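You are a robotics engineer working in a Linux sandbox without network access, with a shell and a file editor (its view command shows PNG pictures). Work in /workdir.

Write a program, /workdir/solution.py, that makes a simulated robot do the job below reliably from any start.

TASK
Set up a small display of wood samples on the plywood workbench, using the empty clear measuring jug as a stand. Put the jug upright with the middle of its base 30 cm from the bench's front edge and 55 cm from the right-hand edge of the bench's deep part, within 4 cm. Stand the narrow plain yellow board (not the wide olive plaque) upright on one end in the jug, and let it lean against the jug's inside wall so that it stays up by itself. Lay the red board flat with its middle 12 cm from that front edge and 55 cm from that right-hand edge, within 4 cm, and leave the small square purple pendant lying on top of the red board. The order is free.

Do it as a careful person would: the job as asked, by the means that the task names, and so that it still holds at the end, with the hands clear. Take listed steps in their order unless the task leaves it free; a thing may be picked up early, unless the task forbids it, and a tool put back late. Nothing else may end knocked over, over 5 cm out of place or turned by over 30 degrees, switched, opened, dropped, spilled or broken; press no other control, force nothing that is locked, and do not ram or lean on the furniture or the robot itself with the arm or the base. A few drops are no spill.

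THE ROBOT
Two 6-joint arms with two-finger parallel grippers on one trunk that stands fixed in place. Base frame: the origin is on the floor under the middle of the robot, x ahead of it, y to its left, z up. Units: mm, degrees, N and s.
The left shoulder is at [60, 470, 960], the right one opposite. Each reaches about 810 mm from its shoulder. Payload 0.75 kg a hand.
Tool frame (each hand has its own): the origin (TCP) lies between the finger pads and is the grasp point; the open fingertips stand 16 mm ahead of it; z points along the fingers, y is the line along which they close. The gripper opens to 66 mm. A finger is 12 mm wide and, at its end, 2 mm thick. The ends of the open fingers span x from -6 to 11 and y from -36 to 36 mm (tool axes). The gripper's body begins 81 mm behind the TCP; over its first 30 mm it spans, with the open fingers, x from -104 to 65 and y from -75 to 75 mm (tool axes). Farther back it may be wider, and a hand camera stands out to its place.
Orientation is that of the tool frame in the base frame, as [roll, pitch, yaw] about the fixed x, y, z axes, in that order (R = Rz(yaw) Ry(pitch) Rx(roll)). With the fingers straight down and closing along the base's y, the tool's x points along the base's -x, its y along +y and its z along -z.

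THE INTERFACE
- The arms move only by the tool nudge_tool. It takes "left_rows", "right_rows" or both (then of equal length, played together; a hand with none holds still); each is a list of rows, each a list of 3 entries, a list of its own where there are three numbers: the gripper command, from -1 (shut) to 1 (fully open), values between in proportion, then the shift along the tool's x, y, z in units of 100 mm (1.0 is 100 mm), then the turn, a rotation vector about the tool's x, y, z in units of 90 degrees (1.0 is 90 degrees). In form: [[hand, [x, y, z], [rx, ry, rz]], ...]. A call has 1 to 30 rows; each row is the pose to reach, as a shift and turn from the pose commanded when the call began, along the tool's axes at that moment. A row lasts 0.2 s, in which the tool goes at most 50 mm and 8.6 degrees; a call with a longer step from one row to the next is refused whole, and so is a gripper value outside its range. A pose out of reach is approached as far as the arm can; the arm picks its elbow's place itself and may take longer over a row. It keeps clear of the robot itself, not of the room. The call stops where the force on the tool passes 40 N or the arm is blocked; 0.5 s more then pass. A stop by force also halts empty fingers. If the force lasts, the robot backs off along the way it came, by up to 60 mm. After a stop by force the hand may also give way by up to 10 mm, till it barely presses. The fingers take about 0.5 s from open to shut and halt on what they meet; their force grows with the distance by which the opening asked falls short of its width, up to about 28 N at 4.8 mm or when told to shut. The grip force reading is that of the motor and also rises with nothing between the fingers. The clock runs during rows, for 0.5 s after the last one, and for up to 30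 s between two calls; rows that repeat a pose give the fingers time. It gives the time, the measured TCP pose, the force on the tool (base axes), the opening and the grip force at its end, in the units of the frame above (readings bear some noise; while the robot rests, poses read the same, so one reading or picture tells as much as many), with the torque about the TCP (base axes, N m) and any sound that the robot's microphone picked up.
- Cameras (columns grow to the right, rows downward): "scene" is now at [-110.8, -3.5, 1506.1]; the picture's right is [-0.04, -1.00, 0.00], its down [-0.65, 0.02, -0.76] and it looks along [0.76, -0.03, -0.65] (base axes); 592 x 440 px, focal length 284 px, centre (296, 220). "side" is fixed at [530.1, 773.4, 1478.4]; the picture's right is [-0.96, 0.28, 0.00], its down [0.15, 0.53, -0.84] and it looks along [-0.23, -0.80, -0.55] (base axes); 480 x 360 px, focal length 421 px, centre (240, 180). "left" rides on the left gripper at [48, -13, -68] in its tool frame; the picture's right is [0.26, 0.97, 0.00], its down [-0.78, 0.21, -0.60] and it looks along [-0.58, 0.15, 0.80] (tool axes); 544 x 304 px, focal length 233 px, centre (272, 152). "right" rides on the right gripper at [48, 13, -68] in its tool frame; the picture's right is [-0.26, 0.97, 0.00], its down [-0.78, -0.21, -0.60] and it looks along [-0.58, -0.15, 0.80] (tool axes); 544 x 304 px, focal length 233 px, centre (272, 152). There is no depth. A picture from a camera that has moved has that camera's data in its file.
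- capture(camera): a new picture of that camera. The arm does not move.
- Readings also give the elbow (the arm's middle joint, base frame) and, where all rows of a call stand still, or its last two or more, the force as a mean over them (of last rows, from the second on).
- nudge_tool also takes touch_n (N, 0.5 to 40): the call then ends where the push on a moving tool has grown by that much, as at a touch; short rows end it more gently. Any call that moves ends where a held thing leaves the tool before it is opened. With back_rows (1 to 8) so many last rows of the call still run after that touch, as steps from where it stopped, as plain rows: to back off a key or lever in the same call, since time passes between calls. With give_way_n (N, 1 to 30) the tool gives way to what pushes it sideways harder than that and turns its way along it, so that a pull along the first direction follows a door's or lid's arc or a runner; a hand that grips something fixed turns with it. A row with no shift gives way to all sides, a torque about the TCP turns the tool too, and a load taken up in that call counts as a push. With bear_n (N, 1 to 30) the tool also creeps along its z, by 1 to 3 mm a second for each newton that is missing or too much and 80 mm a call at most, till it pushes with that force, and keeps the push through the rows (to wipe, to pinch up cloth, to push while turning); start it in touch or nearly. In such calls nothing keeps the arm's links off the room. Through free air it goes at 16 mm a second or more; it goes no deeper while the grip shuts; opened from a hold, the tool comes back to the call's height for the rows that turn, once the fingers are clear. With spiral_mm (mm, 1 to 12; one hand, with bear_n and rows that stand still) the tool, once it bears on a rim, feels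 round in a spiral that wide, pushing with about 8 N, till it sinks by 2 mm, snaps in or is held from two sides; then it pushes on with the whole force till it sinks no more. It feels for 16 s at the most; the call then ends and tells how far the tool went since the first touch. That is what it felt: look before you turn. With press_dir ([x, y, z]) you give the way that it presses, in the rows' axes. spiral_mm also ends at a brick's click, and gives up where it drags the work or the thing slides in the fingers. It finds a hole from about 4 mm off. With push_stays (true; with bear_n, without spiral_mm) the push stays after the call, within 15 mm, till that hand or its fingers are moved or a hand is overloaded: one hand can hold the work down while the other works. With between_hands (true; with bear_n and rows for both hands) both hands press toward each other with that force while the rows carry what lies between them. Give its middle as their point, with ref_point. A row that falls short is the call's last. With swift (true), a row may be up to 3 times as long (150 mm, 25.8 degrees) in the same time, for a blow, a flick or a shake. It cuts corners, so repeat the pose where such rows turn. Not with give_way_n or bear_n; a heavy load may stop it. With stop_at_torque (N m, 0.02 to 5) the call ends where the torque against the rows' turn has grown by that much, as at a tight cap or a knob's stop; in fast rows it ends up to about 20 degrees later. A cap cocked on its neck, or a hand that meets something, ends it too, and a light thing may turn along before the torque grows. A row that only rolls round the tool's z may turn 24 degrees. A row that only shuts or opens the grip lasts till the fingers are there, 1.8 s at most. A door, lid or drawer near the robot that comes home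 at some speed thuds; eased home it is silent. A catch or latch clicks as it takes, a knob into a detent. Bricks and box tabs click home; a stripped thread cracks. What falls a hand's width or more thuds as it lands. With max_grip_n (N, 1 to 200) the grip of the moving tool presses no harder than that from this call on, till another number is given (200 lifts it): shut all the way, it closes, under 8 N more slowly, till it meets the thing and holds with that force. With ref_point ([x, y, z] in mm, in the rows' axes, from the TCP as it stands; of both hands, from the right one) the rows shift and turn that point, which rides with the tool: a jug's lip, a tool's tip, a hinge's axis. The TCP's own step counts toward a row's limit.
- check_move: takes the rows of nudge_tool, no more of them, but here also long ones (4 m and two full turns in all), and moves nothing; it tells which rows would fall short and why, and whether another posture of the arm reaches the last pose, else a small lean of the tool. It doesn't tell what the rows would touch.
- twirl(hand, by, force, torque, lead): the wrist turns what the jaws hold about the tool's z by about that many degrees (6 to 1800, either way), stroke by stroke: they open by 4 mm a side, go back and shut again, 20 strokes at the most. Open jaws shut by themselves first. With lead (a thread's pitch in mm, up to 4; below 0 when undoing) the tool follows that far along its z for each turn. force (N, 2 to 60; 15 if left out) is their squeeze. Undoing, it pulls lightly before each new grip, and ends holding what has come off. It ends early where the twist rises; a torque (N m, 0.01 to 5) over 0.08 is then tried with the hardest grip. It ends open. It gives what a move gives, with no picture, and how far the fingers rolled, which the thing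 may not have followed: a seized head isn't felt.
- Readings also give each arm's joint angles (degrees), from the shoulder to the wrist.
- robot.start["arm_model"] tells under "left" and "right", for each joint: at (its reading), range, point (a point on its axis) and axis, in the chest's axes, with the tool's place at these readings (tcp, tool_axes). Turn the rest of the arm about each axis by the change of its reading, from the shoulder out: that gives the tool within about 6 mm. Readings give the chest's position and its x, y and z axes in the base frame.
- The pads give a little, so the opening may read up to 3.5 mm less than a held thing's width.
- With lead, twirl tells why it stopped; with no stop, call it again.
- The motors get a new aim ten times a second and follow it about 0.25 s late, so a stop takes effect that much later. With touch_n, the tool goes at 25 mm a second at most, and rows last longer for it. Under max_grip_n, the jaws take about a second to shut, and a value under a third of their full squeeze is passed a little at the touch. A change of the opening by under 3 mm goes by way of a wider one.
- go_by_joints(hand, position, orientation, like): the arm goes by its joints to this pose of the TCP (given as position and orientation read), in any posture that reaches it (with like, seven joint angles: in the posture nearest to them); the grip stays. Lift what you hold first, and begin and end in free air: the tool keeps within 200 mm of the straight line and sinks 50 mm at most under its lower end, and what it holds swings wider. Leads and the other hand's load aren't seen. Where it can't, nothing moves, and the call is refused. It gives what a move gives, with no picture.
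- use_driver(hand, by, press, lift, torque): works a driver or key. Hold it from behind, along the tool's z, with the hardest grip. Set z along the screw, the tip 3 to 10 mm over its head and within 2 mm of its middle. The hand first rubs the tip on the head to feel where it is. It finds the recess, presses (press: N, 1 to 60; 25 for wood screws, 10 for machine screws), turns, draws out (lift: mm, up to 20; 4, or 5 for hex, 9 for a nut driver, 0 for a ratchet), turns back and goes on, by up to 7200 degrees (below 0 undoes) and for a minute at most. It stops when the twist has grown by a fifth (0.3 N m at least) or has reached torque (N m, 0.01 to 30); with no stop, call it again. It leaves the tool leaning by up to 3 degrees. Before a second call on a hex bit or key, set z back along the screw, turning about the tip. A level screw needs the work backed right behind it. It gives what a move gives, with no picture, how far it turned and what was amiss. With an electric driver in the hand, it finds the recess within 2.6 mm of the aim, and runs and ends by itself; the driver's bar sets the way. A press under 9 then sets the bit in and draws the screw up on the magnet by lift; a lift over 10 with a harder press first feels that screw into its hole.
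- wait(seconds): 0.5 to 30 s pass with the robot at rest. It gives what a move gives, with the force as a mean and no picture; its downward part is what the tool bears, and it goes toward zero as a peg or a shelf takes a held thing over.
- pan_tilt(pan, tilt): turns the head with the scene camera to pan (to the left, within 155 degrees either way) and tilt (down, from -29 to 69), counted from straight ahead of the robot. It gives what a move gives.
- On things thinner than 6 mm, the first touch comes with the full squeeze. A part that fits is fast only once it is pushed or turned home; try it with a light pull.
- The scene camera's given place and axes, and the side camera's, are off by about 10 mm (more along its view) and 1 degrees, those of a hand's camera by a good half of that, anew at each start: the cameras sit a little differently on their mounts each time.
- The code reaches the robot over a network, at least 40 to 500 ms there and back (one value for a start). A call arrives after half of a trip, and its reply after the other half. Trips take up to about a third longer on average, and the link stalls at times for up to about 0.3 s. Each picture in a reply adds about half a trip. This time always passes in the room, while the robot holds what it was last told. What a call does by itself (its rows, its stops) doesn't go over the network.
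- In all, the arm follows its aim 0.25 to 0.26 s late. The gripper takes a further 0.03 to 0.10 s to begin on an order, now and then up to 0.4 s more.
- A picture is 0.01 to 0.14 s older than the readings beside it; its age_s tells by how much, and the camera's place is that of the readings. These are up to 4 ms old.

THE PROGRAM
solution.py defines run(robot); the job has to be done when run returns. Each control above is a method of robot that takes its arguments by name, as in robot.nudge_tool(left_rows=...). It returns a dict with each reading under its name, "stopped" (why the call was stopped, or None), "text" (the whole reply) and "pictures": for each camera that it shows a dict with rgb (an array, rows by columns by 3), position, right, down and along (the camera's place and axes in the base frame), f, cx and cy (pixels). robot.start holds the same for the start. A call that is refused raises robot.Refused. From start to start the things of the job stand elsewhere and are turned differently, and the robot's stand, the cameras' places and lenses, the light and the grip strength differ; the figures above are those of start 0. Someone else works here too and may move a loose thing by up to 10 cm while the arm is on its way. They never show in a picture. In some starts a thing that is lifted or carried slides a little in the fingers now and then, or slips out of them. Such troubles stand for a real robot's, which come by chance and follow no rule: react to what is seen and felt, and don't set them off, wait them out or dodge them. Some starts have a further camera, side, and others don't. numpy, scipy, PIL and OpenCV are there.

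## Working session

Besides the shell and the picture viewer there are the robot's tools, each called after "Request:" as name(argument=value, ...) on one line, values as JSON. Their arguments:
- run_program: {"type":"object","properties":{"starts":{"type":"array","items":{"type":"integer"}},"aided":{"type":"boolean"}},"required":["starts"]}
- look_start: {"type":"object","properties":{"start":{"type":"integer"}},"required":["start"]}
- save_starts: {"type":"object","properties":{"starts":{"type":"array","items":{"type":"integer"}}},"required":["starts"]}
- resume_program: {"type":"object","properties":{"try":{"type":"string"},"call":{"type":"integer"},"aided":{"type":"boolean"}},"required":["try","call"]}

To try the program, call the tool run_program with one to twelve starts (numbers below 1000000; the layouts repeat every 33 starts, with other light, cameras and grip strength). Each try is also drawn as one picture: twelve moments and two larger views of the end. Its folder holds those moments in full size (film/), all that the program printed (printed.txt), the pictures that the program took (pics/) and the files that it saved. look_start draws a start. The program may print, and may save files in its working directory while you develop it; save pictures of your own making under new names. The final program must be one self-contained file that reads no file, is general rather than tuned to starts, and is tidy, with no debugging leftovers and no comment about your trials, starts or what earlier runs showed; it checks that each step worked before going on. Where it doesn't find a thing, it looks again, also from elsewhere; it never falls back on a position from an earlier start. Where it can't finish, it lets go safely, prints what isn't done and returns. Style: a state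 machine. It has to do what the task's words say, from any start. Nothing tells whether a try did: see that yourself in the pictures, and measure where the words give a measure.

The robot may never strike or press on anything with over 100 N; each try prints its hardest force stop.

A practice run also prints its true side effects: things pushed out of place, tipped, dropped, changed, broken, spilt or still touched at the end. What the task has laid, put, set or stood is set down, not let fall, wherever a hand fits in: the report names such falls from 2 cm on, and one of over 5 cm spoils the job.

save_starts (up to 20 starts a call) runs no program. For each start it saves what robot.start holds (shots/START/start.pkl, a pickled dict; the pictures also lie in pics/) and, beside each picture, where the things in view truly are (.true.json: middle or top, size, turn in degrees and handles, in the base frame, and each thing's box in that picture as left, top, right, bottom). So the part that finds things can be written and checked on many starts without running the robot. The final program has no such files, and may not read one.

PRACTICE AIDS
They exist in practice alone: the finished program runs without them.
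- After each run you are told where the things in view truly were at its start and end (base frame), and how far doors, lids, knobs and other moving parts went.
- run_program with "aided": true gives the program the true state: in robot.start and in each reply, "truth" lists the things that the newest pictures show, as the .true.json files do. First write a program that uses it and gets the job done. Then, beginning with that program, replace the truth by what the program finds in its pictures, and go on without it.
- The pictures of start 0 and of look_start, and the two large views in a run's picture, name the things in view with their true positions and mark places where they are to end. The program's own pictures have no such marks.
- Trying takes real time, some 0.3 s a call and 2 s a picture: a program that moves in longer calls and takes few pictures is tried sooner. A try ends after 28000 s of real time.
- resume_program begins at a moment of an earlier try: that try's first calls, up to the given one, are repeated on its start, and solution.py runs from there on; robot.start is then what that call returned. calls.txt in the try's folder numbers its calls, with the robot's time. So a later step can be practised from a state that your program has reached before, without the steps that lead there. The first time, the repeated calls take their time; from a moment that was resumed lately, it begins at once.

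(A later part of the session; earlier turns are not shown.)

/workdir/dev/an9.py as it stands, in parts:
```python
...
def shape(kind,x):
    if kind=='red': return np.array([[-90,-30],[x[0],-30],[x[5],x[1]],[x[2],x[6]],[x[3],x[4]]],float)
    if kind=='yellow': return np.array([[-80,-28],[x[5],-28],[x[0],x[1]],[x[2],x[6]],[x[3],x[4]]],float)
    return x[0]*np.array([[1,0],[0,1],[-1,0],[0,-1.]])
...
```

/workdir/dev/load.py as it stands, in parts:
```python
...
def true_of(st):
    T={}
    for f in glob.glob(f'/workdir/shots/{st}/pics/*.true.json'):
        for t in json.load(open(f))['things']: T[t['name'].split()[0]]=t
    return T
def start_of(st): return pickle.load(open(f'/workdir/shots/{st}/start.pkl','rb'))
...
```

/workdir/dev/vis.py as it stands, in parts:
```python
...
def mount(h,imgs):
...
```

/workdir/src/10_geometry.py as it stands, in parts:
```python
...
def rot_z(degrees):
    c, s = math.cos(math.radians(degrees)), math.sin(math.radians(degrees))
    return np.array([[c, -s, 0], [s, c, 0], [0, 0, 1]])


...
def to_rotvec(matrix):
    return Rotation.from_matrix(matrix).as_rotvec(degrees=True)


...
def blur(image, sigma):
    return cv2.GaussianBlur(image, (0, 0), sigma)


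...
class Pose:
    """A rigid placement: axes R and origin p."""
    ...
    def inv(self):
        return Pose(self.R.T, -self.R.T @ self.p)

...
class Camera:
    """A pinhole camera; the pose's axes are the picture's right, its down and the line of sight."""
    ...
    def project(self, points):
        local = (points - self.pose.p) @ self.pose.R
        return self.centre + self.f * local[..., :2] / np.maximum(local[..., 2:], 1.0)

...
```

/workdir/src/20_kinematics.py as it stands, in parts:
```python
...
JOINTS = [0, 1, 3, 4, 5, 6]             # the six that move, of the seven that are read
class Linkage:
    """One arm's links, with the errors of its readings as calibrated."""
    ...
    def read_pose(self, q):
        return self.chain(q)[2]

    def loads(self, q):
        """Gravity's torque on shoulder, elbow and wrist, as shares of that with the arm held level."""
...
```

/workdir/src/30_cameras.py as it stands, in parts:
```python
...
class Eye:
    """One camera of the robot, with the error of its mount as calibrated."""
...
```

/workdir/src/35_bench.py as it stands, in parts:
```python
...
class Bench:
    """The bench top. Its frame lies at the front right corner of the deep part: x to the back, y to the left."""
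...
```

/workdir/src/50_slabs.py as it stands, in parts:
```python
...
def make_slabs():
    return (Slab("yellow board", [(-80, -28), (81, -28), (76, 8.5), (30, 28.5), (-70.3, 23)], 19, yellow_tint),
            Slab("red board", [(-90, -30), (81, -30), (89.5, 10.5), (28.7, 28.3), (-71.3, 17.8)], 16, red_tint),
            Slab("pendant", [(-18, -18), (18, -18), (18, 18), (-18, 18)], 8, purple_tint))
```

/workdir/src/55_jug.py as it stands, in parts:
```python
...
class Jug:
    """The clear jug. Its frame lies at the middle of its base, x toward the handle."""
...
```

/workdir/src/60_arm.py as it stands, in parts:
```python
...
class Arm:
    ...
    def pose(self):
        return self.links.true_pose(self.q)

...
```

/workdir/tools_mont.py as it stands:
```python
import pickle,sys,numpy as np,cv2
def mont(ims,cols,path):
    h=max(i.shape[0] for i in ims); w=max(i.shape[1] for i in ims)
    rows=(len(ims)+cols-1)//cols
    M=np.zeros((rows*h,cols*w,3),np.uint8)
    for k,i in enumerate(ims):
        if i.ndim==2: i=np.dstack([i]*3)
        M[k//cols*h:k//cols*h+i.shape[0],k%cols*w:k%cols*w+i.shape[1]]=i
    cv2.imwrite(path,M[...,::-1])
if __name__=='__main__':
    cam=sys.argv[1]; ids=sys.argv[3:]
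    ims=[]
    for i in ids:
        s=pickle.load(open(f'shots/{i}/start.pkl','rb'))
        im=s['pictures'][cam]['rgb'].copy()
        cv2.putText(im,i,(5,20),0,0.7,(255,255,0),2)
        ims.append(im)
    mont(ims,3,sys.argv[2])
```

```bash
cd /workdir; sed -n 1,12p runs/006_start0/calls.txt | cut -c1-300; grep -n -i "stop" runs/006_start0/calls.txt | cut -c1-400 | head -20; cat dev/load.py; cat dev/pl.py
```

```text
1 1.7 s go_by_joints
2 2.5 s go_by_joints
3 3.7 s pan_tilt
4 4.8 s wait
5 4.8 s capture
6 8.7 s nudge_tool
7 9.8 s wait
8 9.8 s capture
9 13.7 s nudge_tool
10 14.7 s wait
11 14.8 s capture
12 17.6 s nudge_tool
import glob,pickle,json,sys,time
sys.path.insert(0,'/workdir')
from tools_mont import mont
for f in sorted(glob.glob('/workdir/src/[0-9]*.py')): exec(compile(open(f).read(),f,'exec'))
np.set_printoptions(precision=2,suppress=True,linewidth=200)
def true_of(st):
    T={}
    for f in glob.glob(f'/workdir/shots/{st}/pics/*.true.json'):
        for t in json.load(open(f))['things']: T[t['name'].split()[0]]=t
    return T
def start_of(st): return pickle.load(open(f'/workdir/shots/{st}/start.pkl','rb'))
def read_tool(r,h): return Pose(Rotation.from_euler('xyz',r[h+'_orientation'],degrees=True).as_matrix(),r[h+'_position'])
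def cal(st):
    views,b,T=pickle.load(open(f'/workdir/dev/cal/{st}.pkl','rb'))
    for v in views: v.smooth=blur(v.rgb.astype(np.float32),.7)+2
    for e in {v.eye for v in views}: e.wood=b.colour([v for v in views if v.eye is e])
    return views,b,[{t['name'].split()[0]:t for t in tt} for tt in T]
STS=[0,1,2,3,4,5,7,8,10,12,14,16,18,19]
exec(open('dev/load.py').read())
class FA:
    def __init__(s,h,S): s.name=h; s.links=Linkage(S['arm_model'][h],np.array([0,0,960.])); s.opening=66; s.load=None; s.eye=Eye(S['pictures'][h],s.links,read_tool(S,h))
def world(st):
    S=start_of(st); T=true_of(st); w=T['workbench']['top']; b=Bench((w[0]-360,w[1]-647.5),0.); D=Display(b)
    t=T['measuring']; D.jug.pose=Pose(rot_z(t['yaw']),np.array(t['centre'])-rot_z(t['yaw'])@[14,0,62])
    for s,k,o in ((D.yellow,'yellow',0),(D.red,'red',-1.8),(D.pendant,'purple',45)): s.pose=s.resting(rot_z(T[k]['yaw']+o),[*T[k]['centre'][:2],900])
    return D,Planner([FA('left',S),FA('right',S)],b,D.things)
tilt=lambda T:round(math.degrees(math.acos(min(1,-T.R[2,2]))))
if __name__=='__main__':
  for st in range(int(sys.argv[1]),20,2):
    D,P=world(st)
    for th in D.things:
        t=time.time(); G=[g for g in D.goals(th) if not D.in_the_way(th,g)]; p,c=P.transfer(th,D.grasps(th),G)
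        if p:
            a,b=th.pose@p.grasp.hold,p.goal.pose@p.grasp.hold
            print(st,th.name[:6],p.arm.name,'cost %.1f'%c,'tilt',tilt(a),tilt(b),P.posture(p.arm,a).round(),P.posture(p.arm,b).round(),'crowd %.1f'%P.crowding(b,p.grasp.opening,th,p.goal.pose,p.goal.drop),'yaw',round(heading(p.goal.pose.R[:,0])),round(time.time()-t,1)); th.pose=p.goal.pose
        else: print(st,th.name[:6],'NONE',len(G),round(time.time()-t,1)); th.pose=G[len(G)//4].pose if th is not D.yellow else G[38].pose
```

```bash
cd /workdir; cat > dev/f1.py <<'E'
exec(open('dev/load.py').read())
S=start_of(0); L=Linkage(S['arm_model']['left'],np.array([0,0,960.]))
print(L.upper,L.fore,L.hand,L.crook,L.limits,L.shoulder)
for st in range(20):
    T=true_of(st); w=T['workbench']['top']; c=np.array([w[0]-360,w[1]-647.5])
    print(st,c,T['workbench'].get('yaw'),'jug goal',c+[300,550],'| ',*[f"{k[:3]} {T[k]['centre'][:2]} {T[k]['yaw']:.0f}" for k in('measuring','yellow','red','purple')], 'side' in start_of(st)['pictures'])
E
python dev/f1.py; ls runs/003_start0 runs/004_start0 runs/002_start0; sed -n 150,400p runs/006_start0/printed.txt | cut -c1-220 | tail -60
```

```text
305.834873747256 300.0174828239181 199.8105352577786 11.2297117789562 [[-175.  175.]
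 [-104.   70.]
 [   2.  178.]
 [-175.  175.]
 [-105.  126.]
 [-175.  175.]] [ 60. 470. 960.]
0 [ 230.  -384.5] -90.0 jug goal [530.  165.5] |  mea [480.0, 256.0] -90 yel [343.0, 71.0] 56 red [350.0, -268.0] -154 pur [349.0, 345.0] -126 True
1 [ 230.  -484.5] -90.0 jug goal [530.   65.5] |  mea [480.0, 156.0] -90 yel [350.0, -115.0] -179 red [566.0, -252.0] 47 pur [382.0, 263.0] 164 True
2 [ 230.  -484.5] -90.0 jug goal [530.   65.5] |  mea [480.0, 156.0] -90 yel [584.0, -124.0] -12 red [390.0, -259.0] -31 pur [401.0, 321.0] -100 True
3 [ 280.  -535.5] -90.0 jug goal [580.   14.5] |  mea [530.0, 106.0] -90 yel [483.0, -214.0] 0 red [370.0, -364.0] 29 pur [406.0, 269.0] -109 True
4 [ 230.  -584.5] -90.0 jug goal [530.  -34.5] |  mea [480.0, 56.0] -90 yel [350.0, -156.0] 122 red [476.0, -332.0] -151 pur [408.0, 201.0] 18 True
5 [ 230.  -585.5] -90.0 jug goal [530.  -35.5] |  mea [480.0, 56.0] -90 yel [377.0, -207.0] 9 red [540.0, -340.0] -155 pur [364.0, 247.0] -148 True
6 [ 230.  -584.5] -90.0 jug goal [530.  -34.5] |  mea [480.0, 56.0] -90 yel [319.0, -146.0] -44 red [518.0, -341.0] 146 pur [279.0, 209.0] -69 True
7 [ 230.  -384.5] -90.0 jug goal [530.  165.5] |  mea [480.0, 256.0] -90 yel [594.0, 39.0] 6 red [366.0, -247.0] -37 pur [370.0, 373.0] 38 True
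8 [ 280.  -484.5] -90.0 jug goal [580.   65.5] |  mea [530.0, 156.0] -90 yel [481.0, -128.0] 117 red [564.0, -363.0] -129 pur [435.0, 345.0] 141 True
9 [ 230.  -584.5] -90.0 jug goal [530.  -34.5] |  mea [480.0, 56.0] -90 yel [345.0, -130.0] -103 red [448.0, -359.0] 61 pur [374.0, 147.0] -115 True
10 [ 230.  -585.5] -90.0 jug goal [530.  -35.5] |  mea [480.0, 56.0] -90 yel [564.0, -246.0] -83 red [368.0, -236.0] -58 pur [322.0, 250.0] 102 True
11 [ 230.  -484.5] -90.0 jug goal [530.   65.5] |  mea [480.0, 156.0] -90 yel [328.0, -79.0] 48 red [448.0, -259.0] -172 pur [355.0, 222.0] 56 True
12 [ 230.  -584.5] -90.0 jug goal [530.  -34.5] |  mea [480.0, 56.0] -90 yel [354.0, -178.0] -153 red [415.0, -346.0] -158 pur [349.0, 186.0] 47 True
13 [ 230.  -484.5] -90.0 jug goal [530.   65.5] |  mea [480.0, 156.0] -90 yel [336.0, -93.0] -109 red [479.0, -295.0] 81 pur [346.0, 315.0] -1 True
14 [ 230.  -584.5] -90.0 jug goal [530.  -34.5] |  mea [480.0, 56.0] -90 yel [400.0, -146.0] 84 red [533.0, -359.0] -158 pur [286.0, 108.0] -8 True
15 [ 230.  -484.5] -90.0 jug goal [530.   65.5] |  mea [480.0, 156.0] -90 yel [520.0, -137.0] 15 red [364.0, -383.0] -159 pur [426.0, 319.0] -95 True
16 [ 280.  -484.5] -90.0 jug goal [580.   65.5] |  mea [530.0, 156.0] -90 yel [402.0, -47.0] 146 red [498.0, -287.0] 151 pur [429.0, 301.0] -130 True
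17 [ 230.  -585.5] -90.0 jug goal [530.  -35.5] |  mea [480.0, 56.0] -90 yel [323.0, -244.0] -7 red [550.0, -418.0] -118 pur [450.0, 194.0] 122 True
18 [ 230.  -585.5] -90.0 jug goal [530.  -35.5] |  mea [480.0, 56.0] -90 yel [383.0, -156.0] -118 red [369.0, -384.0] -141 pur [391.0, 178.0] -128 True
19 [ 230.  -484.5] -90.0 jug goal [530.   65.5] |  mea [480.0, 156.0] -90 yel [425.0, -91.0] 1 red [411.0, -347.0] -100 pur [255.0, 263.0] -36 True
runs/002_start0:
calls.txt
film
film.png
log.pkl
pics
printed.txt
solution.py

runs/003_start0:
calls.txt
film
film.png
log.pkl
pics
printed.txt
solution.py

runs/004_start0:
calls.txt
film
film.png
log.pkl
pics
printed.txt
solution.py
   straight [ 0.9 -1.4  1.3] [-0.  -0.5  0.2] [-1.4, 2.7, 12.3]
[410 t741] release 
   straight [-0.8 -0.5 -5.8] [-0.4  0.8  0. ] [1.6, 0.0, -10.2]
   spot red board 415 True 0.99 [ 361.3 -286.4  907.6] yaw 0 up [0.0, 0.0, 1.0] TRUE [359.0, -290.0, 908.0] yaw 1.0 tilt 0
[418 t758] take_stock 
   spot jug 419 True 1.16 [528.6 163.2 899.6] yaw -72 up [-0.0, -0.0, 1.0] TRUE [531.0, 148.0, 962.0] yaw -78.0 tilt 0
   spot yellow board 419 True 0.60 [519.4 159.1 981.4] yaw 12 up [-0.96, -0.29, 0.0] TRUE [518.0, 157.0, 979.0] yaw 9.0 tilt 90
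   spot red board 419 True 0.92 [ 361.3 -286.4  907.6] yaw 0 up [0.0, 0.0, 1.0] TRUE [359.0, -290.0, 908.0] yaw 1.0 tilt 0
   spot pendant 419 True 0.90 [347.7 345.9 903.6] yaw 9 up [-0.0, 0.0, 1.0] TRUE [349.0, 345.0, 904.0] yaw -126.0 tilt 0
[419 t758] choose red board
   examine right 0.49 [ 359.4 -289.1  907.6] yaw -0 up [-0.0, -0.0, 1.0] TRUE [359.0, -290.0, 908.0] yaw 1.0 tilt 0
   plan red board right hold [-23.1  -3.6   9.4] [0.5, 0.03, -0.87] goal [346.1 164.5 907.6] yaw 50 up [0.0, 0.0, 1.0]
   confirm 0.99 [ 361.4 -286.5  907.6] yaw 0 up [-0.0, 0.0, 1.0] TRUE [359.0, -290.0, 908.0] yaw 1.0 tilt 0
[428 t775] grip 
   straight [0.1 0.9 0.2] [-0.   0.1  0.2] [-0.8, 1.2, -7.6]
   confirm 0.98 [ 361.1 -286.8  907.6] yaw 0 up [-0.0, 0.0, 1.0] TRUE [359.0, -290.0, 908.0] yaw 1.0 tilt 0
   straight [-0.4 -1.1 -0.5] [-0.1  0.1 -0.6] [-8.3, -10.1, -2.5]
   straight [-0.3 -1.1 -2.4] [-0.3  0.3 -0.1] [0.5, 0.9, -11.3]
   hold 0.99 w 52.7 [-6.2  0.2 -3.7] [-0.   3.  -0.1] est [ 367.1 -287.5  928.6] yaw -0 up [-0.06, -0.01, 1.0] TRUE [365.0, -291.0, 929.0] yaw 1.0 tilt 3
[439 t787] carry 
   hold 0.99 w 52.2 [-10.1   0.1  -6.8] [ 0.   6.3 -0.2] est [345.7 167.5 928.4] yaw 41 up [-0.06, -0.0, 1.0] TRUE [348.0, 164.0, 928.0] yaw 42.0 tilt 5
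[443 t800] carry 
   hold 0.99 w 51.9 [-13.6   0.2  -8.2] [ 0.6 10.1  0.4] est [348.7 167.2 927.6] yaw 50 up [-0.07, -0.01, 1.0] TRUE [351.0, 164.0, 927.0] yaw 51.0 tilt 5
[446 t803] lower 
   straight [-0.3  0.3  0.6] [ 0.1 -0.1  0.3] [10.4, 28.7, -0.7]
   straight [ 0.3 -0.1 -0.2] [-0.1 -0.1 -0.4] [-5.7, -16.9, -1.0]
   straight [0.  1.  2.5] [ 0.2  0.  -0. ] [0.9, 7.4, 7.5]
[452 t810] release 
   straight [-1.2 -0.6 -1.4] [-0.2  0.1  0. ] [8.8, 23.1, 0.2]
   spot red board 457 True 0.99 [346.4 165.  907.6] yaw 50 up [-0.0, 0.0, 1.0] TRUE [349.0, 162.0, 908.0] yaw 52.0 tilt 0
[460 t826] take_stock 
   spot jug 461 True 1.15 [528.6 163.2 899.6] yaw -72 up [-0.0, -0.0, 1.0] TRUE [531.0, 148.0, 962.0] yaw -78.0 tilt 0
   spot yellow board 461 True 0.57 [519.4 159.1 981.4] yaw 12 up [-0.96, -0.29, 0.0] TRUE [518.0, 157.0, 979.0] yaw 9.0 tilt 90
   spot red board 461 True 0.94 [346.4 165.  907.6] yaw 50 up [-0.0, 0.0, 1.0] TRUE [349.0, 162.0, 908.0] yaw 52.0 tilt 0
   spot pendant 461 True 0.89 [347.7 345.9 903.6] yaw 9 up [-0.0, 0.0, 1.0] TRUE [349.0, 345.0, 904.0] yaw -126.0 tilt 0
[461 t826] choose pendant
   examine left 0.91 [346.9 346.1 903.6] yaw 9 up [-0.0, 0.0, 1.0] TRUE [349.0, 345.0, 904.0] yaw -126.0 tilt 0
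   plan pendant left hold [-0.   3.  13.6] [0.0, -0.0, -1.0] goal [346.4 165.  919.6] yaw -15 up [0.0, 0.0, 1.0]
   confirm 0.91 [347.9 345.1 903.6] yaw 9 up [-0.0, 0.0, 1.0] TRUE [349.0, 345.0, 904.0] yaw -126.0 tilt 0
[470 t843] grip 
   straight [ 0.   0.1 -0.2] [0.1 0.1 0.3] [-3.1, 1.2, -7.0]
   confirm 0.91 [347.5 345.  903.6] yaw 9 up [-0.0, -0.0, 1.0] TRUE [349.0, 345.0, 904.0] yaw -126.0 tilt 0
   straight [ 0.8 -0.2 -1. ] [-0.1  0.2  0.3] [-12.6, 6.6, -1.8]
   straight [-1.7  0.6 -0.6] [-0.1  0.2 -0. ] [-0.6, -0.5, -10.0]
   hold 0.86 w 35.6 [ 0.8 -0.5  0.2] [-0.7  0.9 -0.4] est [347.1 345.5 928. ] yaw 9 up [0.01, 0.02, 1.0] TRUE [349.0, 345.0, 929.0] yaw -126.0 tilt 0
[482 t856] carry 
   hold 0.92 w 35.6 [ 0.9 -0.2  0.7] [-1.2  0.2 -0.8] est [343.4 163.2 947.1] yaw -16 up [0.01, -0.02, 1.0] TRUE [344.0, 163.0, 948.0] yaw -151.0 tilt 1
[485 t862] lower 
   straight [ 0.6  0.1 -1.3] [ 0.3 -0.1  0.2] [-10.1, 11.0, -3.0]
   straight [-0.4  0.3 -1. ] [-0.1  0.1 -0.2] [1.8, -3.3, 6.6]
   straight [-1.2  1.2  1.6] [-0.1  0.   0.1] [4.3, -4.5, 14.4]
[489 t866] release 
   straight [-1.6  1.4 -2. ] [0.4 0.2 0.2] [-0.9, 1.1, -8.7]
   spot pendant 494 True 0.92 [356.7 162.7 919.6] yaw -13 up [0.0, 0.0, 1.0] TRUE [358.0, 163.0, 920.0] yaw -149.0 tilt 0
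[497 t882] take_stock 
   spot jug 498 True 1.21 [528.6 163.2 899.6] yaw -72 up [-0.0, -0.0, 1.0] TRUE [531.0, 148.0, 962.0] yaw -78.0 tilt 0
   spot yellow board 498 True 0.57 [519.4 159.1 981.4] yaw 12 up [-0.96, -0.29, 0.0] TRUE [518.0, 157.0, 979.0] yaw 9.0 tilt 90
   spot red board 498 True 0.84 [361.3 161.4 907.6] yaw 50 up [-0.0, 0.0, 1.0] TRUE [363.0, 158.0, 908.0] yaw 51.0 tilt 0
   spot pendant 498 True 0.70 [357.8 164.1 919.6] yaw -11 up [-0.0, -0.0, 1.0] TRUE [358.0, 163.0, 920.0] yaw -149.0 tilt 0
The display is set up.
```

View /workdir/runs/006_start0/film.png

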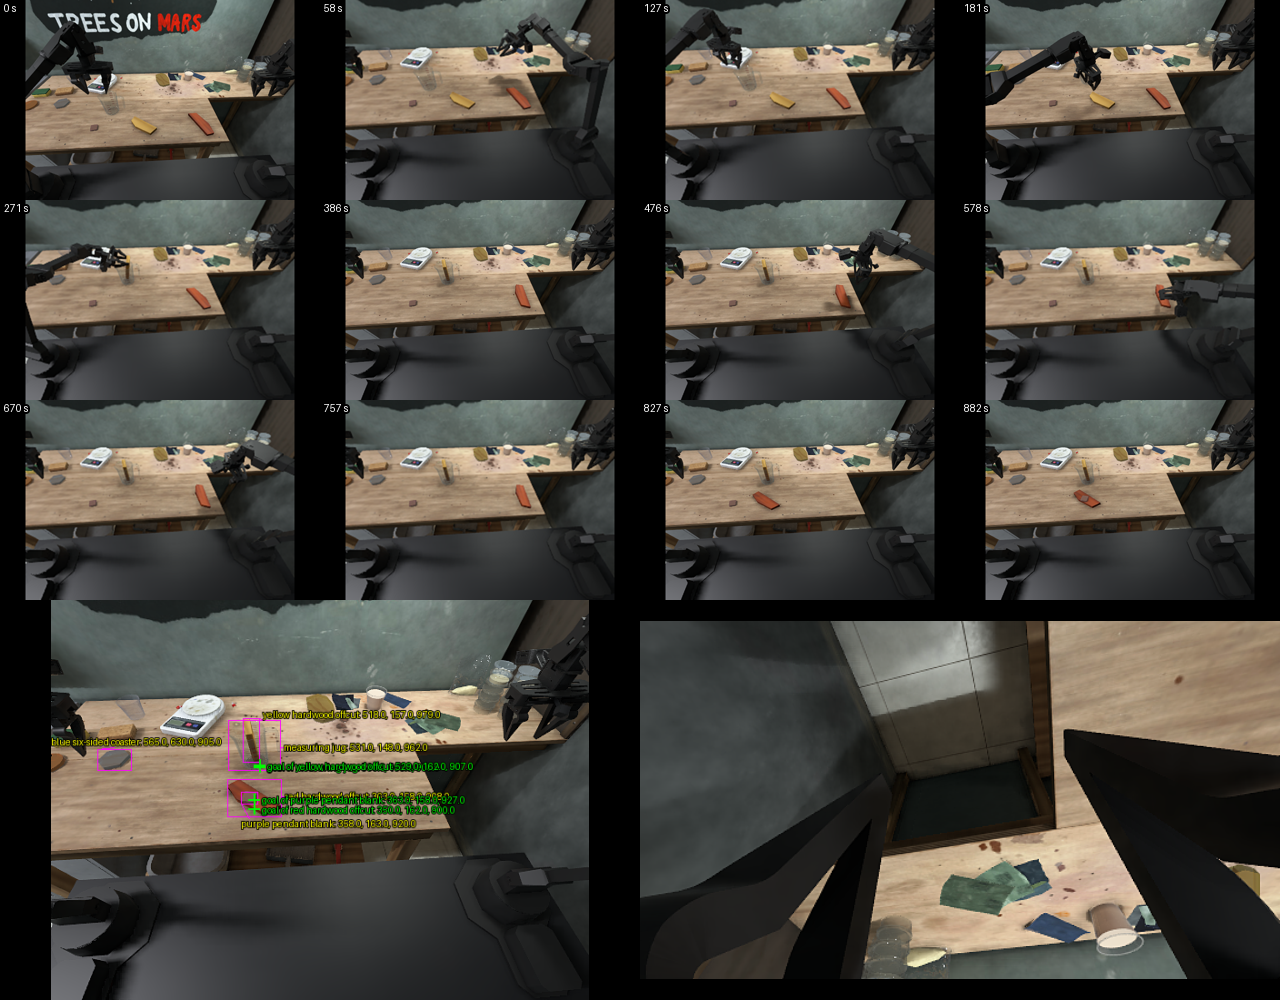

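```bash
cd /workdir; python - <<'E'
import pickle,numpy as np
for r in ('002_start0','003_start0','003_start1','003_start11','004_start0','004_start3'):
    L=pickle.load(open(f'runs/{r}/log.pkl','rb'))
    print(r,type(L),len(L))
    e=L[5] if isinstance(L,list) else L
    print({k:(type(v).__name__) for k,v in e.items()} if isinstance(e,dict) else [type(x) for x in e])
E
sed -n 1,60p dev/e3.py; sed -n 1,50p dev/base.py
```

```text
002_start0 <class 'list'> 48
[<class 'str'>, <class 'dict'>]
003_start0 <class 'list'> 178
[<class 'tuple'>, <class 'dict'>]
003_start1 <class 'list'> 178
[<class 'tuple'>, <class 'dict'>]
003_start11 <class 'list'> 178
[<class 'tuple'>, <class 'dict'>]
004_start0 <class 'dict'> 2
{'start': 'dict', 'views': 'list'}
004_start3 <class 'dict'> 2
{'start': 'dict', 'views': 'list'}
import pickle
SURVEY = np.array([[20, -7, 100, 55, 65, 20], [20, 28, 50, 50, 95, 120], [55, 38, 30, -15, 60, 150], [55, 32, 35, -30, 90, 100],
                   [45, 2, 80, 0, 85, 0], [60, 37, 35, -55, 95, -95], [35, -22, 115, -20, 35, -100], [30, 31, 35, 30, 90, -140]], float)
def run(robot):
    np.set_printoptions(precision=2,suppress=True,linewidth=200)
    rig=Rig(robot); out={'start':{k:v for k,v in robot.start.items()},'views':[]}
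    for a in rig.arms: a.go_home()
    def cap(c,arm=None):
        r=robot.capture(camera=c); out['views'].append((c,r['pictures'][c],None if arm is None else arm.q,r.get('truth')))
    rig.turn_head(-3,50); cap('scene')
    for a in rig.arms:
        for q in SURVEY:
            a.follow([q],BRISK); rig.call('wait',seconds=0.5); cap(a.name,a)
        a.follow([HOME],BRISK)
    cap('scene')
    pickle.dump(out,open('log.pkl','wb'))
import numpy as np, pickle
from scipy.spatial.transform import Rotation as Rot
def rpy(o): return Rot.from_euler('xyz',o,degrees=True).as_matrix()
def torpy(R): return [float(v) for v in Rot.from_matrix(R).as_euler('xyz',degrees=True)]
def Rz(a): return Rot.from_euler('z',a,degrees=True).as_matrix()
def Ry(a): return Rot.from_euler('y',a,degrees=True).as_matrix()
def Rx(a): return Rot.from_euler('x',a,degrees=True).as_matrix()
DOWN=np.diag([-1.,1,-1])
class X:
    def __init__(s,robot):
        s.r=robot; s.last=robot.start; s.log=[]; s.grip={'left':1.,'right':1.}
    def pose(s,h): return np.array(s.last[h+'_position']),rpy(s.last[h+'_orientation'])
    def keep(s,tag,r):
        s.log.append((tag,r)); 
        if 'left_position' in r: s.last=r
        return r
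    def rel(s,h,dp,dR=np.eye(3),step=40,astep=8,hold=0,**kw):
        rv=Rot.from_matrix(dR).as_rotvec(degrees=True)
        n=int(max(1,np.ceil(np.linalg.norm(dp)/step),np.ceil(np.linalg.norm(rv)/astep)))
        rows=[[s.grip[h],list(map(float,np.array(dp)*k/n/100)),list(map(float,rv*k/n/90))] for k in range(1,n+1)]
        rows+= [rows[-1]]*hold
        return s.keep('nudge',s.r.nudge_tool(**{h+'_rows':rows},**kw))
    def goto(s,h,p,R,**kw):
        p0,R0=s.pose(h)
        r=s.rel(h,R0.T@(np.array(p)-p0),R0.T@R,**kw)
        p1,R1=s.pose(h)
        print('goto',h,np.round(p,1),'err',np.round(p1-p,1),np.round(Rot.from_matrix(R1@R.T).as_rotvec(degrees=True),1),r['stopped'],r[h+'_force'],r[h+'_joint angles'],list(r.get('pictures',{})),'t',r['time'])
        return r
    def cap(s,c,tag=''): return s.keep('cap '+c+' '+tag,s.r.capture(camera=c))
    def save(s): pickle.dump(s.log,open('log.pkl','wb'))
def truth(r):
    return {t['name'].split()[0]:t for t in r['truth']}
```

```bash
cd /workdir; cat > dev/f2.py <<'E'
exec(open('dev/load.py').read())
def jac(L,q):
    T=L.read_pose(q); J=np.zeros((6,6))
    for i in range(6):
        d=np.zeros(6); d[i]=.01; U=L.read_pose(q+d)
        J[:3,i]=(U.p-T.p)/1000/np.radians(.01); J[3:,i]=to_rotvec(U.R@T.R.T)/.01
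    return J
if __name__=='__main__':
  for run,st in (('003_start0',0),('003_start1',1),('003_start11',11)):
    S=start_of(st); Lg=pickle.load(open(f'runs/{run}/log.pkl','rb'))
    for h in ('left','right'):
        L=Linkage(S['arm_model'][h],np.array([0,0,960.])); prev=None; rows=[]
        for tag,r in Lg:
            if h+'_force' not in r: continue
            q=np.array(r[h+'_joint angles'])[JOINTS]
            if prev is not None and np.abs(q-prev).max()>1:
                tau=jac(L,q).T@np.r_[r[h+'_force'],r[h+'_ft_torque']]
                rows.append((q,np.sign(q-prev),tau,r[h+'_force']))
            prev=q
        print(run,h,len(rows))
        if run=='003_start0' and h=='left':
            for q,s,t,f in rows[:40]: print(q.round(),s,t,f,L.loads(q))
        A=np.array([t for *_,t,f in rows]); print('  abs tau pct',np.percentile(np.abs(A),[50,90,100],axis=0))
E
python dev/f2.py
```

```text
003_start0 left 33
[  0. -18.  91.   0. 108.   0.] [-1. -1.  1.  0. -1. -1.] [ 0.24 -0.2  -4.2   0.16 -2.    0.05] [11.9, -1.2, 11.3] [ 0.25  0.8  -0.02]
[ 55.  15.  62.   0. 101.  12.] [ 1.  1. -1.  1. -1.  1.] [-0.13  2.14  5.96 -0.15  4.2  -0.04] [-10.6, 15.8, -10.3] [0.6  0.82 0.03]
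[ 50.  32.  35.   0. 114. -81.] [-1.  1. -1. -1.  1. -1.] [ 0.19  3.6   6.46  0.13  5.24 -0.  ] [-18.4, 21.3, -16.5] [ 0.72  0.77 -0.01]
[ 49.  32.  39.   0. 112. -82.] [-1.  0.  1.  0. -1. -1.] [ 0.03 -2.76 -6.85  0.06 -5.92 -0.  ] [20.6, -24.1, 14.3] [ 0.72  0.79 -0.04]
[ 49.  32.  37.   0. 113. -82.] [-1. -1. -1.  0.  1. -1.] [ 0.27  4.11  5.81  0.12  3.94 -0.03] [-14.6, 16.2, -15.2] [ 0.72  0.78 -0.02]
[ 45.  -9. 105.  10.  62. -45.] [-1. -1.  1.  1. -1.  1.] [-0.34 -0.22 -4.32  0.05 -2.61 -0.07] [9.6, -9.6, 4.4] [0.38 0.9  0.36]
[ 50.  27.  45.   0. 109. -66.] [ 1.  1. -1. -1.  1. -1.] [-0.2   3.04  6.32  0.01  4.66 -0.01] [-15.3, 19.2, -13.9] [ 0.69  0.8  -0.01]
[ 50.  28.  44.   0. 110. -66.] [ 1.  1. -1. -1.  1. -1.] [-0.24  2.87  6.02  0.02  4.47 -0.02] [-15.0, 19.0, -13.7] [ 0.69  0.79 -0.02]
[ 50.  28.  46.   0. 108. -67.] [-1.  0.  1.  0. -1. -1.] [ 0.69 -2.58 -5.    0.36 -3.42 -0.  ] [11.1, -15.5, 11.1] [ 0.7   0.8  -0.03]
[ 50.  27.  50.   0. 106. -67.] [-1. -1.  1.  0. -1. -1.] [ 0.78 -1.88 -6.73  0.42 -5.39  0.03] [17.5, -23.4, 11.7] [ 0.69  0.81 -0.05]
[ 52.  25.  42.  -0. 116. -30.] [ 1. -1. -1. -1.  1.  1.] [-0.07  3.27  1.77 -0.06 -0.39  0.01] [0.4, -0.3, -7.6] [ 0.66  0.77 -0.06]
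[ 52.  25.  41.  -0. 116. -30.] [ 0.  0. -1.  0.  1.  0.] [ 0.02  3.26  4.52 -0.06  2.62  0.05] [-9.6, 11.8, -13.9] [ 0.66  0.76 -0.03]
[ 51.  25.  39.  -0. 117. -30.] [-1.  0. -1.  0.  1.  0.] [-0.07  2.81  5.91 -0.11  4.67  0.08] [-15.3, 19.1, -16.4] [ 0.65  0.75 -0.02]
[ 52.  26.  37.  -0. 118. -30.] [ 1.  1. -1.  0.  1.  1.] [-0.46  2.9   6.18 -0.25  5.12  0.04] [-16.2, 21.9, -17.9] [ 0.66  0.75 -0.02]
[ 50.  30.  40.   0. 111. -75.] [-1.  1.  1.  1. -1. -1.] [ 0.01 -0.23  0.61  0.08  0.96  0.02] [-2.4, 2.8, -0.1] [ 0.71  0.78 -0.02]
[ 50.  29.  45.   0. 109. -75.] [-1. -1.  1.  0. -1. -1.] [ 0.39 -2.2  -6.75  0.23 -5.64  0.01] [18.8, -23.7, 12.6] [ 0.71  0.8  -0.05]
[ 50.  32.  39.   0. 110. -92.] [ 1.  1. -1.  0.  1. -1.] [-0.23  3.73  6.91 -0.21  5.37  0.03] [-17.8, 22.0, -15.3] [ 0.72  0.79 -0.02]
[ 50.  33.  37.   0. 111. -92.] [ 0.  1. -1.  0.  1. -1.] [-0.04  4.06  7.09 -0.11  5.58  0.02] [-19.1, 23.0, -16.5] [ 0.73  0.78 -0.02]
[ 50.  33.  38.   0. 110. -92.] [-1.  1.  1.  0. -1. -1.] [ 0.76 -3.38 -5.02  0.22 -3.47  0.08] [11.1, -15.9, 12.1] [ 0.74  0.79 -0.02]
[ 50.  34.  36.   0. 111. -93.] [-1.  1. -1.  0.  1. -1.] [ 0.55  3.73  6.91  0.29  5.65 -0.04] [-20.4, 22.3, -15.7] [ 0.74  0.78 -0.02]
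[ 58.  26.  48.   0. 108.  46.] [ 1. -1.  1.  1. -1.  1.] [ 0.22 -1.75 -6.44  0.06 -5.25 -0.03] [14.8, -24.3, 12.0] [ 0.68  0.8  -0.04]
[  52.   35.   38.   -0.  108. -126.] [-1.  1. -1. -1. -1. -1.] [ 0.03  3.9   6.98 -0.09  5.59  0.05] [-18.2, 23.1, -13.9] [ 0.76  0.8  -0.02]
[  52.   36.   35.   -0.  110. -126.] [-1.  1. -1.  0.  1.  0.] [0.87 4.   6.92 0.23 5.65 0.03] [-20.1, 22.8, -14.8] [ 0.76  0.79 -0.02]
[  52.   39.   29.   -0.  113. -127.] [-1.  1. -1.  0.  1. -1.] [0.35 3.95 6.3  0.05 5.59 0.06] [-19.1, 22.7, -14.6] [ 0.77  0.78 -0.02]
[ 50.  30.  42.   0. 111. -70.] [-1. -1.  1.  1. -1.  1.] [ 0.11 -2.71 -6.81  0.09 -5.63 -0.03] [19.3, -23.5, 14.1] [ 0.71  0.79 -0.04]
[ 50.  30.  38.   0. 114. -65.] [-1.  0. -1.  1.  1.  1.] [ 0.3   3.79  4.64  0.15  2.62 -0.04] [-10.2, 11.3, -13.4] [ 0.7   0.77 -0.03]
[ 50.  30.  36.   0. 115. -64.] [ 1.  1. -1.  0.  1.  0.] [ 0.4   3.56  6.69  0.19  5.43 -0.03] [-19.4, 22.0, -17.5] [ 0.71  0.77 -0.02]
[ 51.  26.  48.  -0. 109. -44.] [ 1. -1.  1. -1. -1.  1.] [ 0.54 -1.72 -6.56  0.13 -5.41  0.01] [17.4, -23.5, 12.5] [ 0.68  0.8  -0.04]
[ 54.  11.  70.  -3.  93. -42.] [ 1. -1.  1. -1. -1.  0.] [ 0.1  -1.27 -5.6  -0.   -3.8   0.  ] [11.5, -15.2, 9.1] [0.57 0.85 0.1 ]
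[ 54.  11.  70.  -3.  93. -42.] [ 1.  0. -1.  0.  1.  1.] [-0.54  2.49  5.33 -0.09  2.81 -0.03] [-7.7, 12.3, -11.0] [0.56 0.85 0.12]
[ 58.  31.  42.  -0. 108.  89.] [ 1.  1. -1.  1.  1.  1.] [-0.33  3.58  6.95 -0.17  5.21 -0.02] [-14.0, 24.2, -14.7] [ 0.72  0.8  -0.02]
[ 58.  31.  45.  -0. 107.  88.] [-1.  0.  1.  0. -1. -1.] [ 0.19 -2.42 -5.7   0.07 -4.41  0.06] [12.3, -20.7, 10.8] [ 0.72  0.81 -0.03]
[  0. -18.  91.  -0. 108.   0.] [-1. -1.  1.  0.  1. -1.] [ 0.33 -0.51 -4.27  0.32 -2.5   0.03] [11.3, -1.5, 9.6] [ 0.25  0.8  -0.02]
  abs tau pct [[0.24 2.87 6.18 0.12 4.67 0.03]
 [0.66 3.94 6.92 0.28 5.63 0.06]
 [0.87 4.11 7.09 0.42 5.92 0.08]]
003_start0 right 22
  abs tau pct [[0.26 1.08 5.03 0.19 3.06 0.03]
 [0.73 2.2  6.15 0.34 3.85 0.06]
 [1.56 3.53 7.52 0.6  5.69 0.09]]
003_start1 left 32
  abs tau pct [[0.44 2.72 5.48 0.13 4.   0.03]
 [1.12 3.57 6.88 0.27 5.67 0.05]
 [2.12 4.26 7.35 0.42 6.49 0.08]]
003_start1 right 24
  abs tau pct [[0.21 1.83 4.74 0.11 2.84 0.02]
 [0.54 2.7  6.09 0.31 4.29 0.05]
 [1.08 3.43 6.31 0.55 4.71 0.07]]
003_start11 left 26
  abs tau pct [[0.4  2.19 5.79 0.12 3.93 0.02]
 [0.97 3.26 6.55 0.23 5.03 0.05]
 [1.55 4.03 6.79 0.28 5.11 0.07]]
003_start11 right 26
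  abs tau pct [[0.3  1.27 4.73 0.17 3.25 0.05]
 [0.54 2.11 5.51 0.32 4.11 0.07]
 [0.9  2.86 5.69 0.36 4.55 0.09]]
```

```bash
cd /workdir; cat > dev/f3.py <<'E'
exec(open('dev/load.py').read())
for run,st in (('003_start0',0),('003_start1',1),('003_start11',11)):
    S=start_of(st); Lg=pickle.load(open(f'runs/{run}/log.pkl','rb'))
    for h in ('left','right'):
        L=Linkage(S['arm_model'][h],np.array([0,0,960.])); rows=[]
        for tag,r in Lg:
            if h+'_force' not in r: continue
            q=np.array(r[h+'_joint angles'])[JOINTS]
            rows.append((q[2],q[1],np.linalg.norm(r[h+'_force'])))
        A=np.array(rows); out=[]
        for lo in (15,25,30,35,40,45,50,55,60,70,80,100):
            m=(A[:,0]>=lo)&(A[:,0]<lo+(5 if 25<=lo<60 else 10 if lo<80 else 20))
            if m.any(): i=A[m][:,2].argmax(); out.append('%d/%d:%.0f'%tuple(A[m][i]))
        print(run,h,*out)
E
python dev/f3.py; grep -h "force passed\|force on the tool" runs/005*/printed.txt | head
```

```text
003_start0 left 28/39:33 34/36:34 38/31:35 42/30:34 48/25:32 50/25:31 61/15:24 70/10:21 90/-17:16 105/-9:14
003_start0 right 50/29:30 80/6:20 119/-35:14
003_start1 left 32/39:32 37/35:35 44/33:29 45/32:29 53/29:30 55/22:29 67/21:24 76/14:22 87/5:19
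003_start1 right 49/24:26 52/18:28 57/20:27 68/16:22 88/-5:18
003_start11 left 47/23:28 51/28:28 56/27:28 67/19:24 72/17:24 85/7:18 101/-4:17
003_start11 right 42/25:29 50/25:25 56/20:26 65/9:23 72/14:21 80/2:18
```

```bash
cd /workdir; cat >> dev/load.py <<'E'
class LV(View):
    """a view rebuilt from log.pkl"""
    def __init__(s,e):
        s.e=e; s.n=e['n']; s.rgb=e['rgb']; s.opening=e['opening']; s.size=np.array(s.rgb.shape[1::-1]); s.smooth=blur(s.rgb.astype(np.float32),.7)+2
        E=Eye.__new__(Eye); E.f=e['f']; E.centre=e['centre']; E.links=e['hand'] or None; E.errors=np.zeros(6); E.wood=e['wood']
        if e['hand']: E.mount=Pose(*e['in_tool'])
        s.eye=E; s.cam=Camera(Pose(*e['cam']),e['f'],e['centre'])
        s.poses={k:p and Pose(*p) for k,p in e['poses'].items()}; s.hold=e['hold'] and Pose(*e['hold']); s.truth=e['truth']
        s.tool=s.cam.pose@E.mount.inv() if e['hand'] else None
        s.bench=Bench(*e['bench'][:2]); s.bench.z=e['bench'][2]
    def camera(s): return s.cam
def log(run):
    L=pickle.load(open(glob.glob(f'/workdir/runs/{run}*/log.pkl')[0] if '_' not in run else f'/workdir/runs/{run}/log.pkl','rb'))
    return {e['n']:LV(e) for e in L if 'rgb' in e},[e for e in L if 'fit' in e]
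def draw(v,items,scale=2):
    im=cv2.resize(np.ascontiguousarray(v.rgb),None,fx=scale,fy=scale,interpolation=cv2.INTER_CUBIC)
    for pts,col in items:
        for p in (v.camera().project(pts)+.5)*scale: 
            if abs(p).max()<1e4: cv2.circle(im,(int(p[0]),int(p[1])),1,col,-1)
    cv2.putText(im,str(getattr(v,'n','')),(5,22),0,.7,(0,255,255),2)
    return im
def sheet(ims,cols,out):
    h=max(i.shape[0] for i in ims); w=max(i.shape[1] for i in ims); rows=-(-len(ims)//cols); S=np.zeros((h*rows,w*cols,3),np.uint8)
    for k,i in enumerate(ims): S[k//cols*h:k//cols*h+i.shape[0],k%cols*w:k%cols*w+i.shape[1]]=i
    cv2.imwrite(out,S[...,::-1])
def jugpts(J,p): return [(p(J.parts[k][0]),c) for k,c in ((0,(0,255,0)),(1,(0,255,255)),(3,(255,0,255)),(4,(0,0,255)))]
def true_jug(t): return Pose(rot_z(t['yaw']),np.array(t['centre'])-rot_z(t['yaw'])@[14,0,62])
E
cat > dev/t1.py <<'E'
exec(open('dev/load.py').read())
V,F=log('006_start0'); print(sorted(V)); J=Jug(); Y,R,P=make_slabs()
ims=[]
for n in (71,77,80):
    if n in V:
        v=V[n]; p=v.tool@v.hold.inv() if v.load else v.poses['jug'] if 0 else None
E
python - <<'E'
exec(open('/workdir/dev/load.py').read())
V,F=log('006_start0'); print([(n,v.e['load']) for n,v in V.items() if n<170]); J=Jug(); Y,R,P=make_slabs()
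ims=[]
for n in (77,80):
    v=V[n]; p=v.tool@v.hold.inv(); ims+=[draw(v,[]),draw(v,jugpts(J,p))]
for n in (144,155):
    v=V[n]; ims+=[draw(v,jugpts(J,v.poses['jug']))]
sheet(ims,2,'/workdir/v/a.png')
E
```

```text
[(59, None), (62, None), (63, None), (66, None), (72, None), (77, 'jug'), (80, 'jug'), (89, None), (93, None), (96, None), (97, None), (101, None), (109, None), (114, 'yellow board'), (122, None), (125, None), (126, None), (129, None), (135, None), (140, 'yellow board'), (144, 'yellow board'), (155, None), (158, None), (161, None), (162, None), (165, None)]
```

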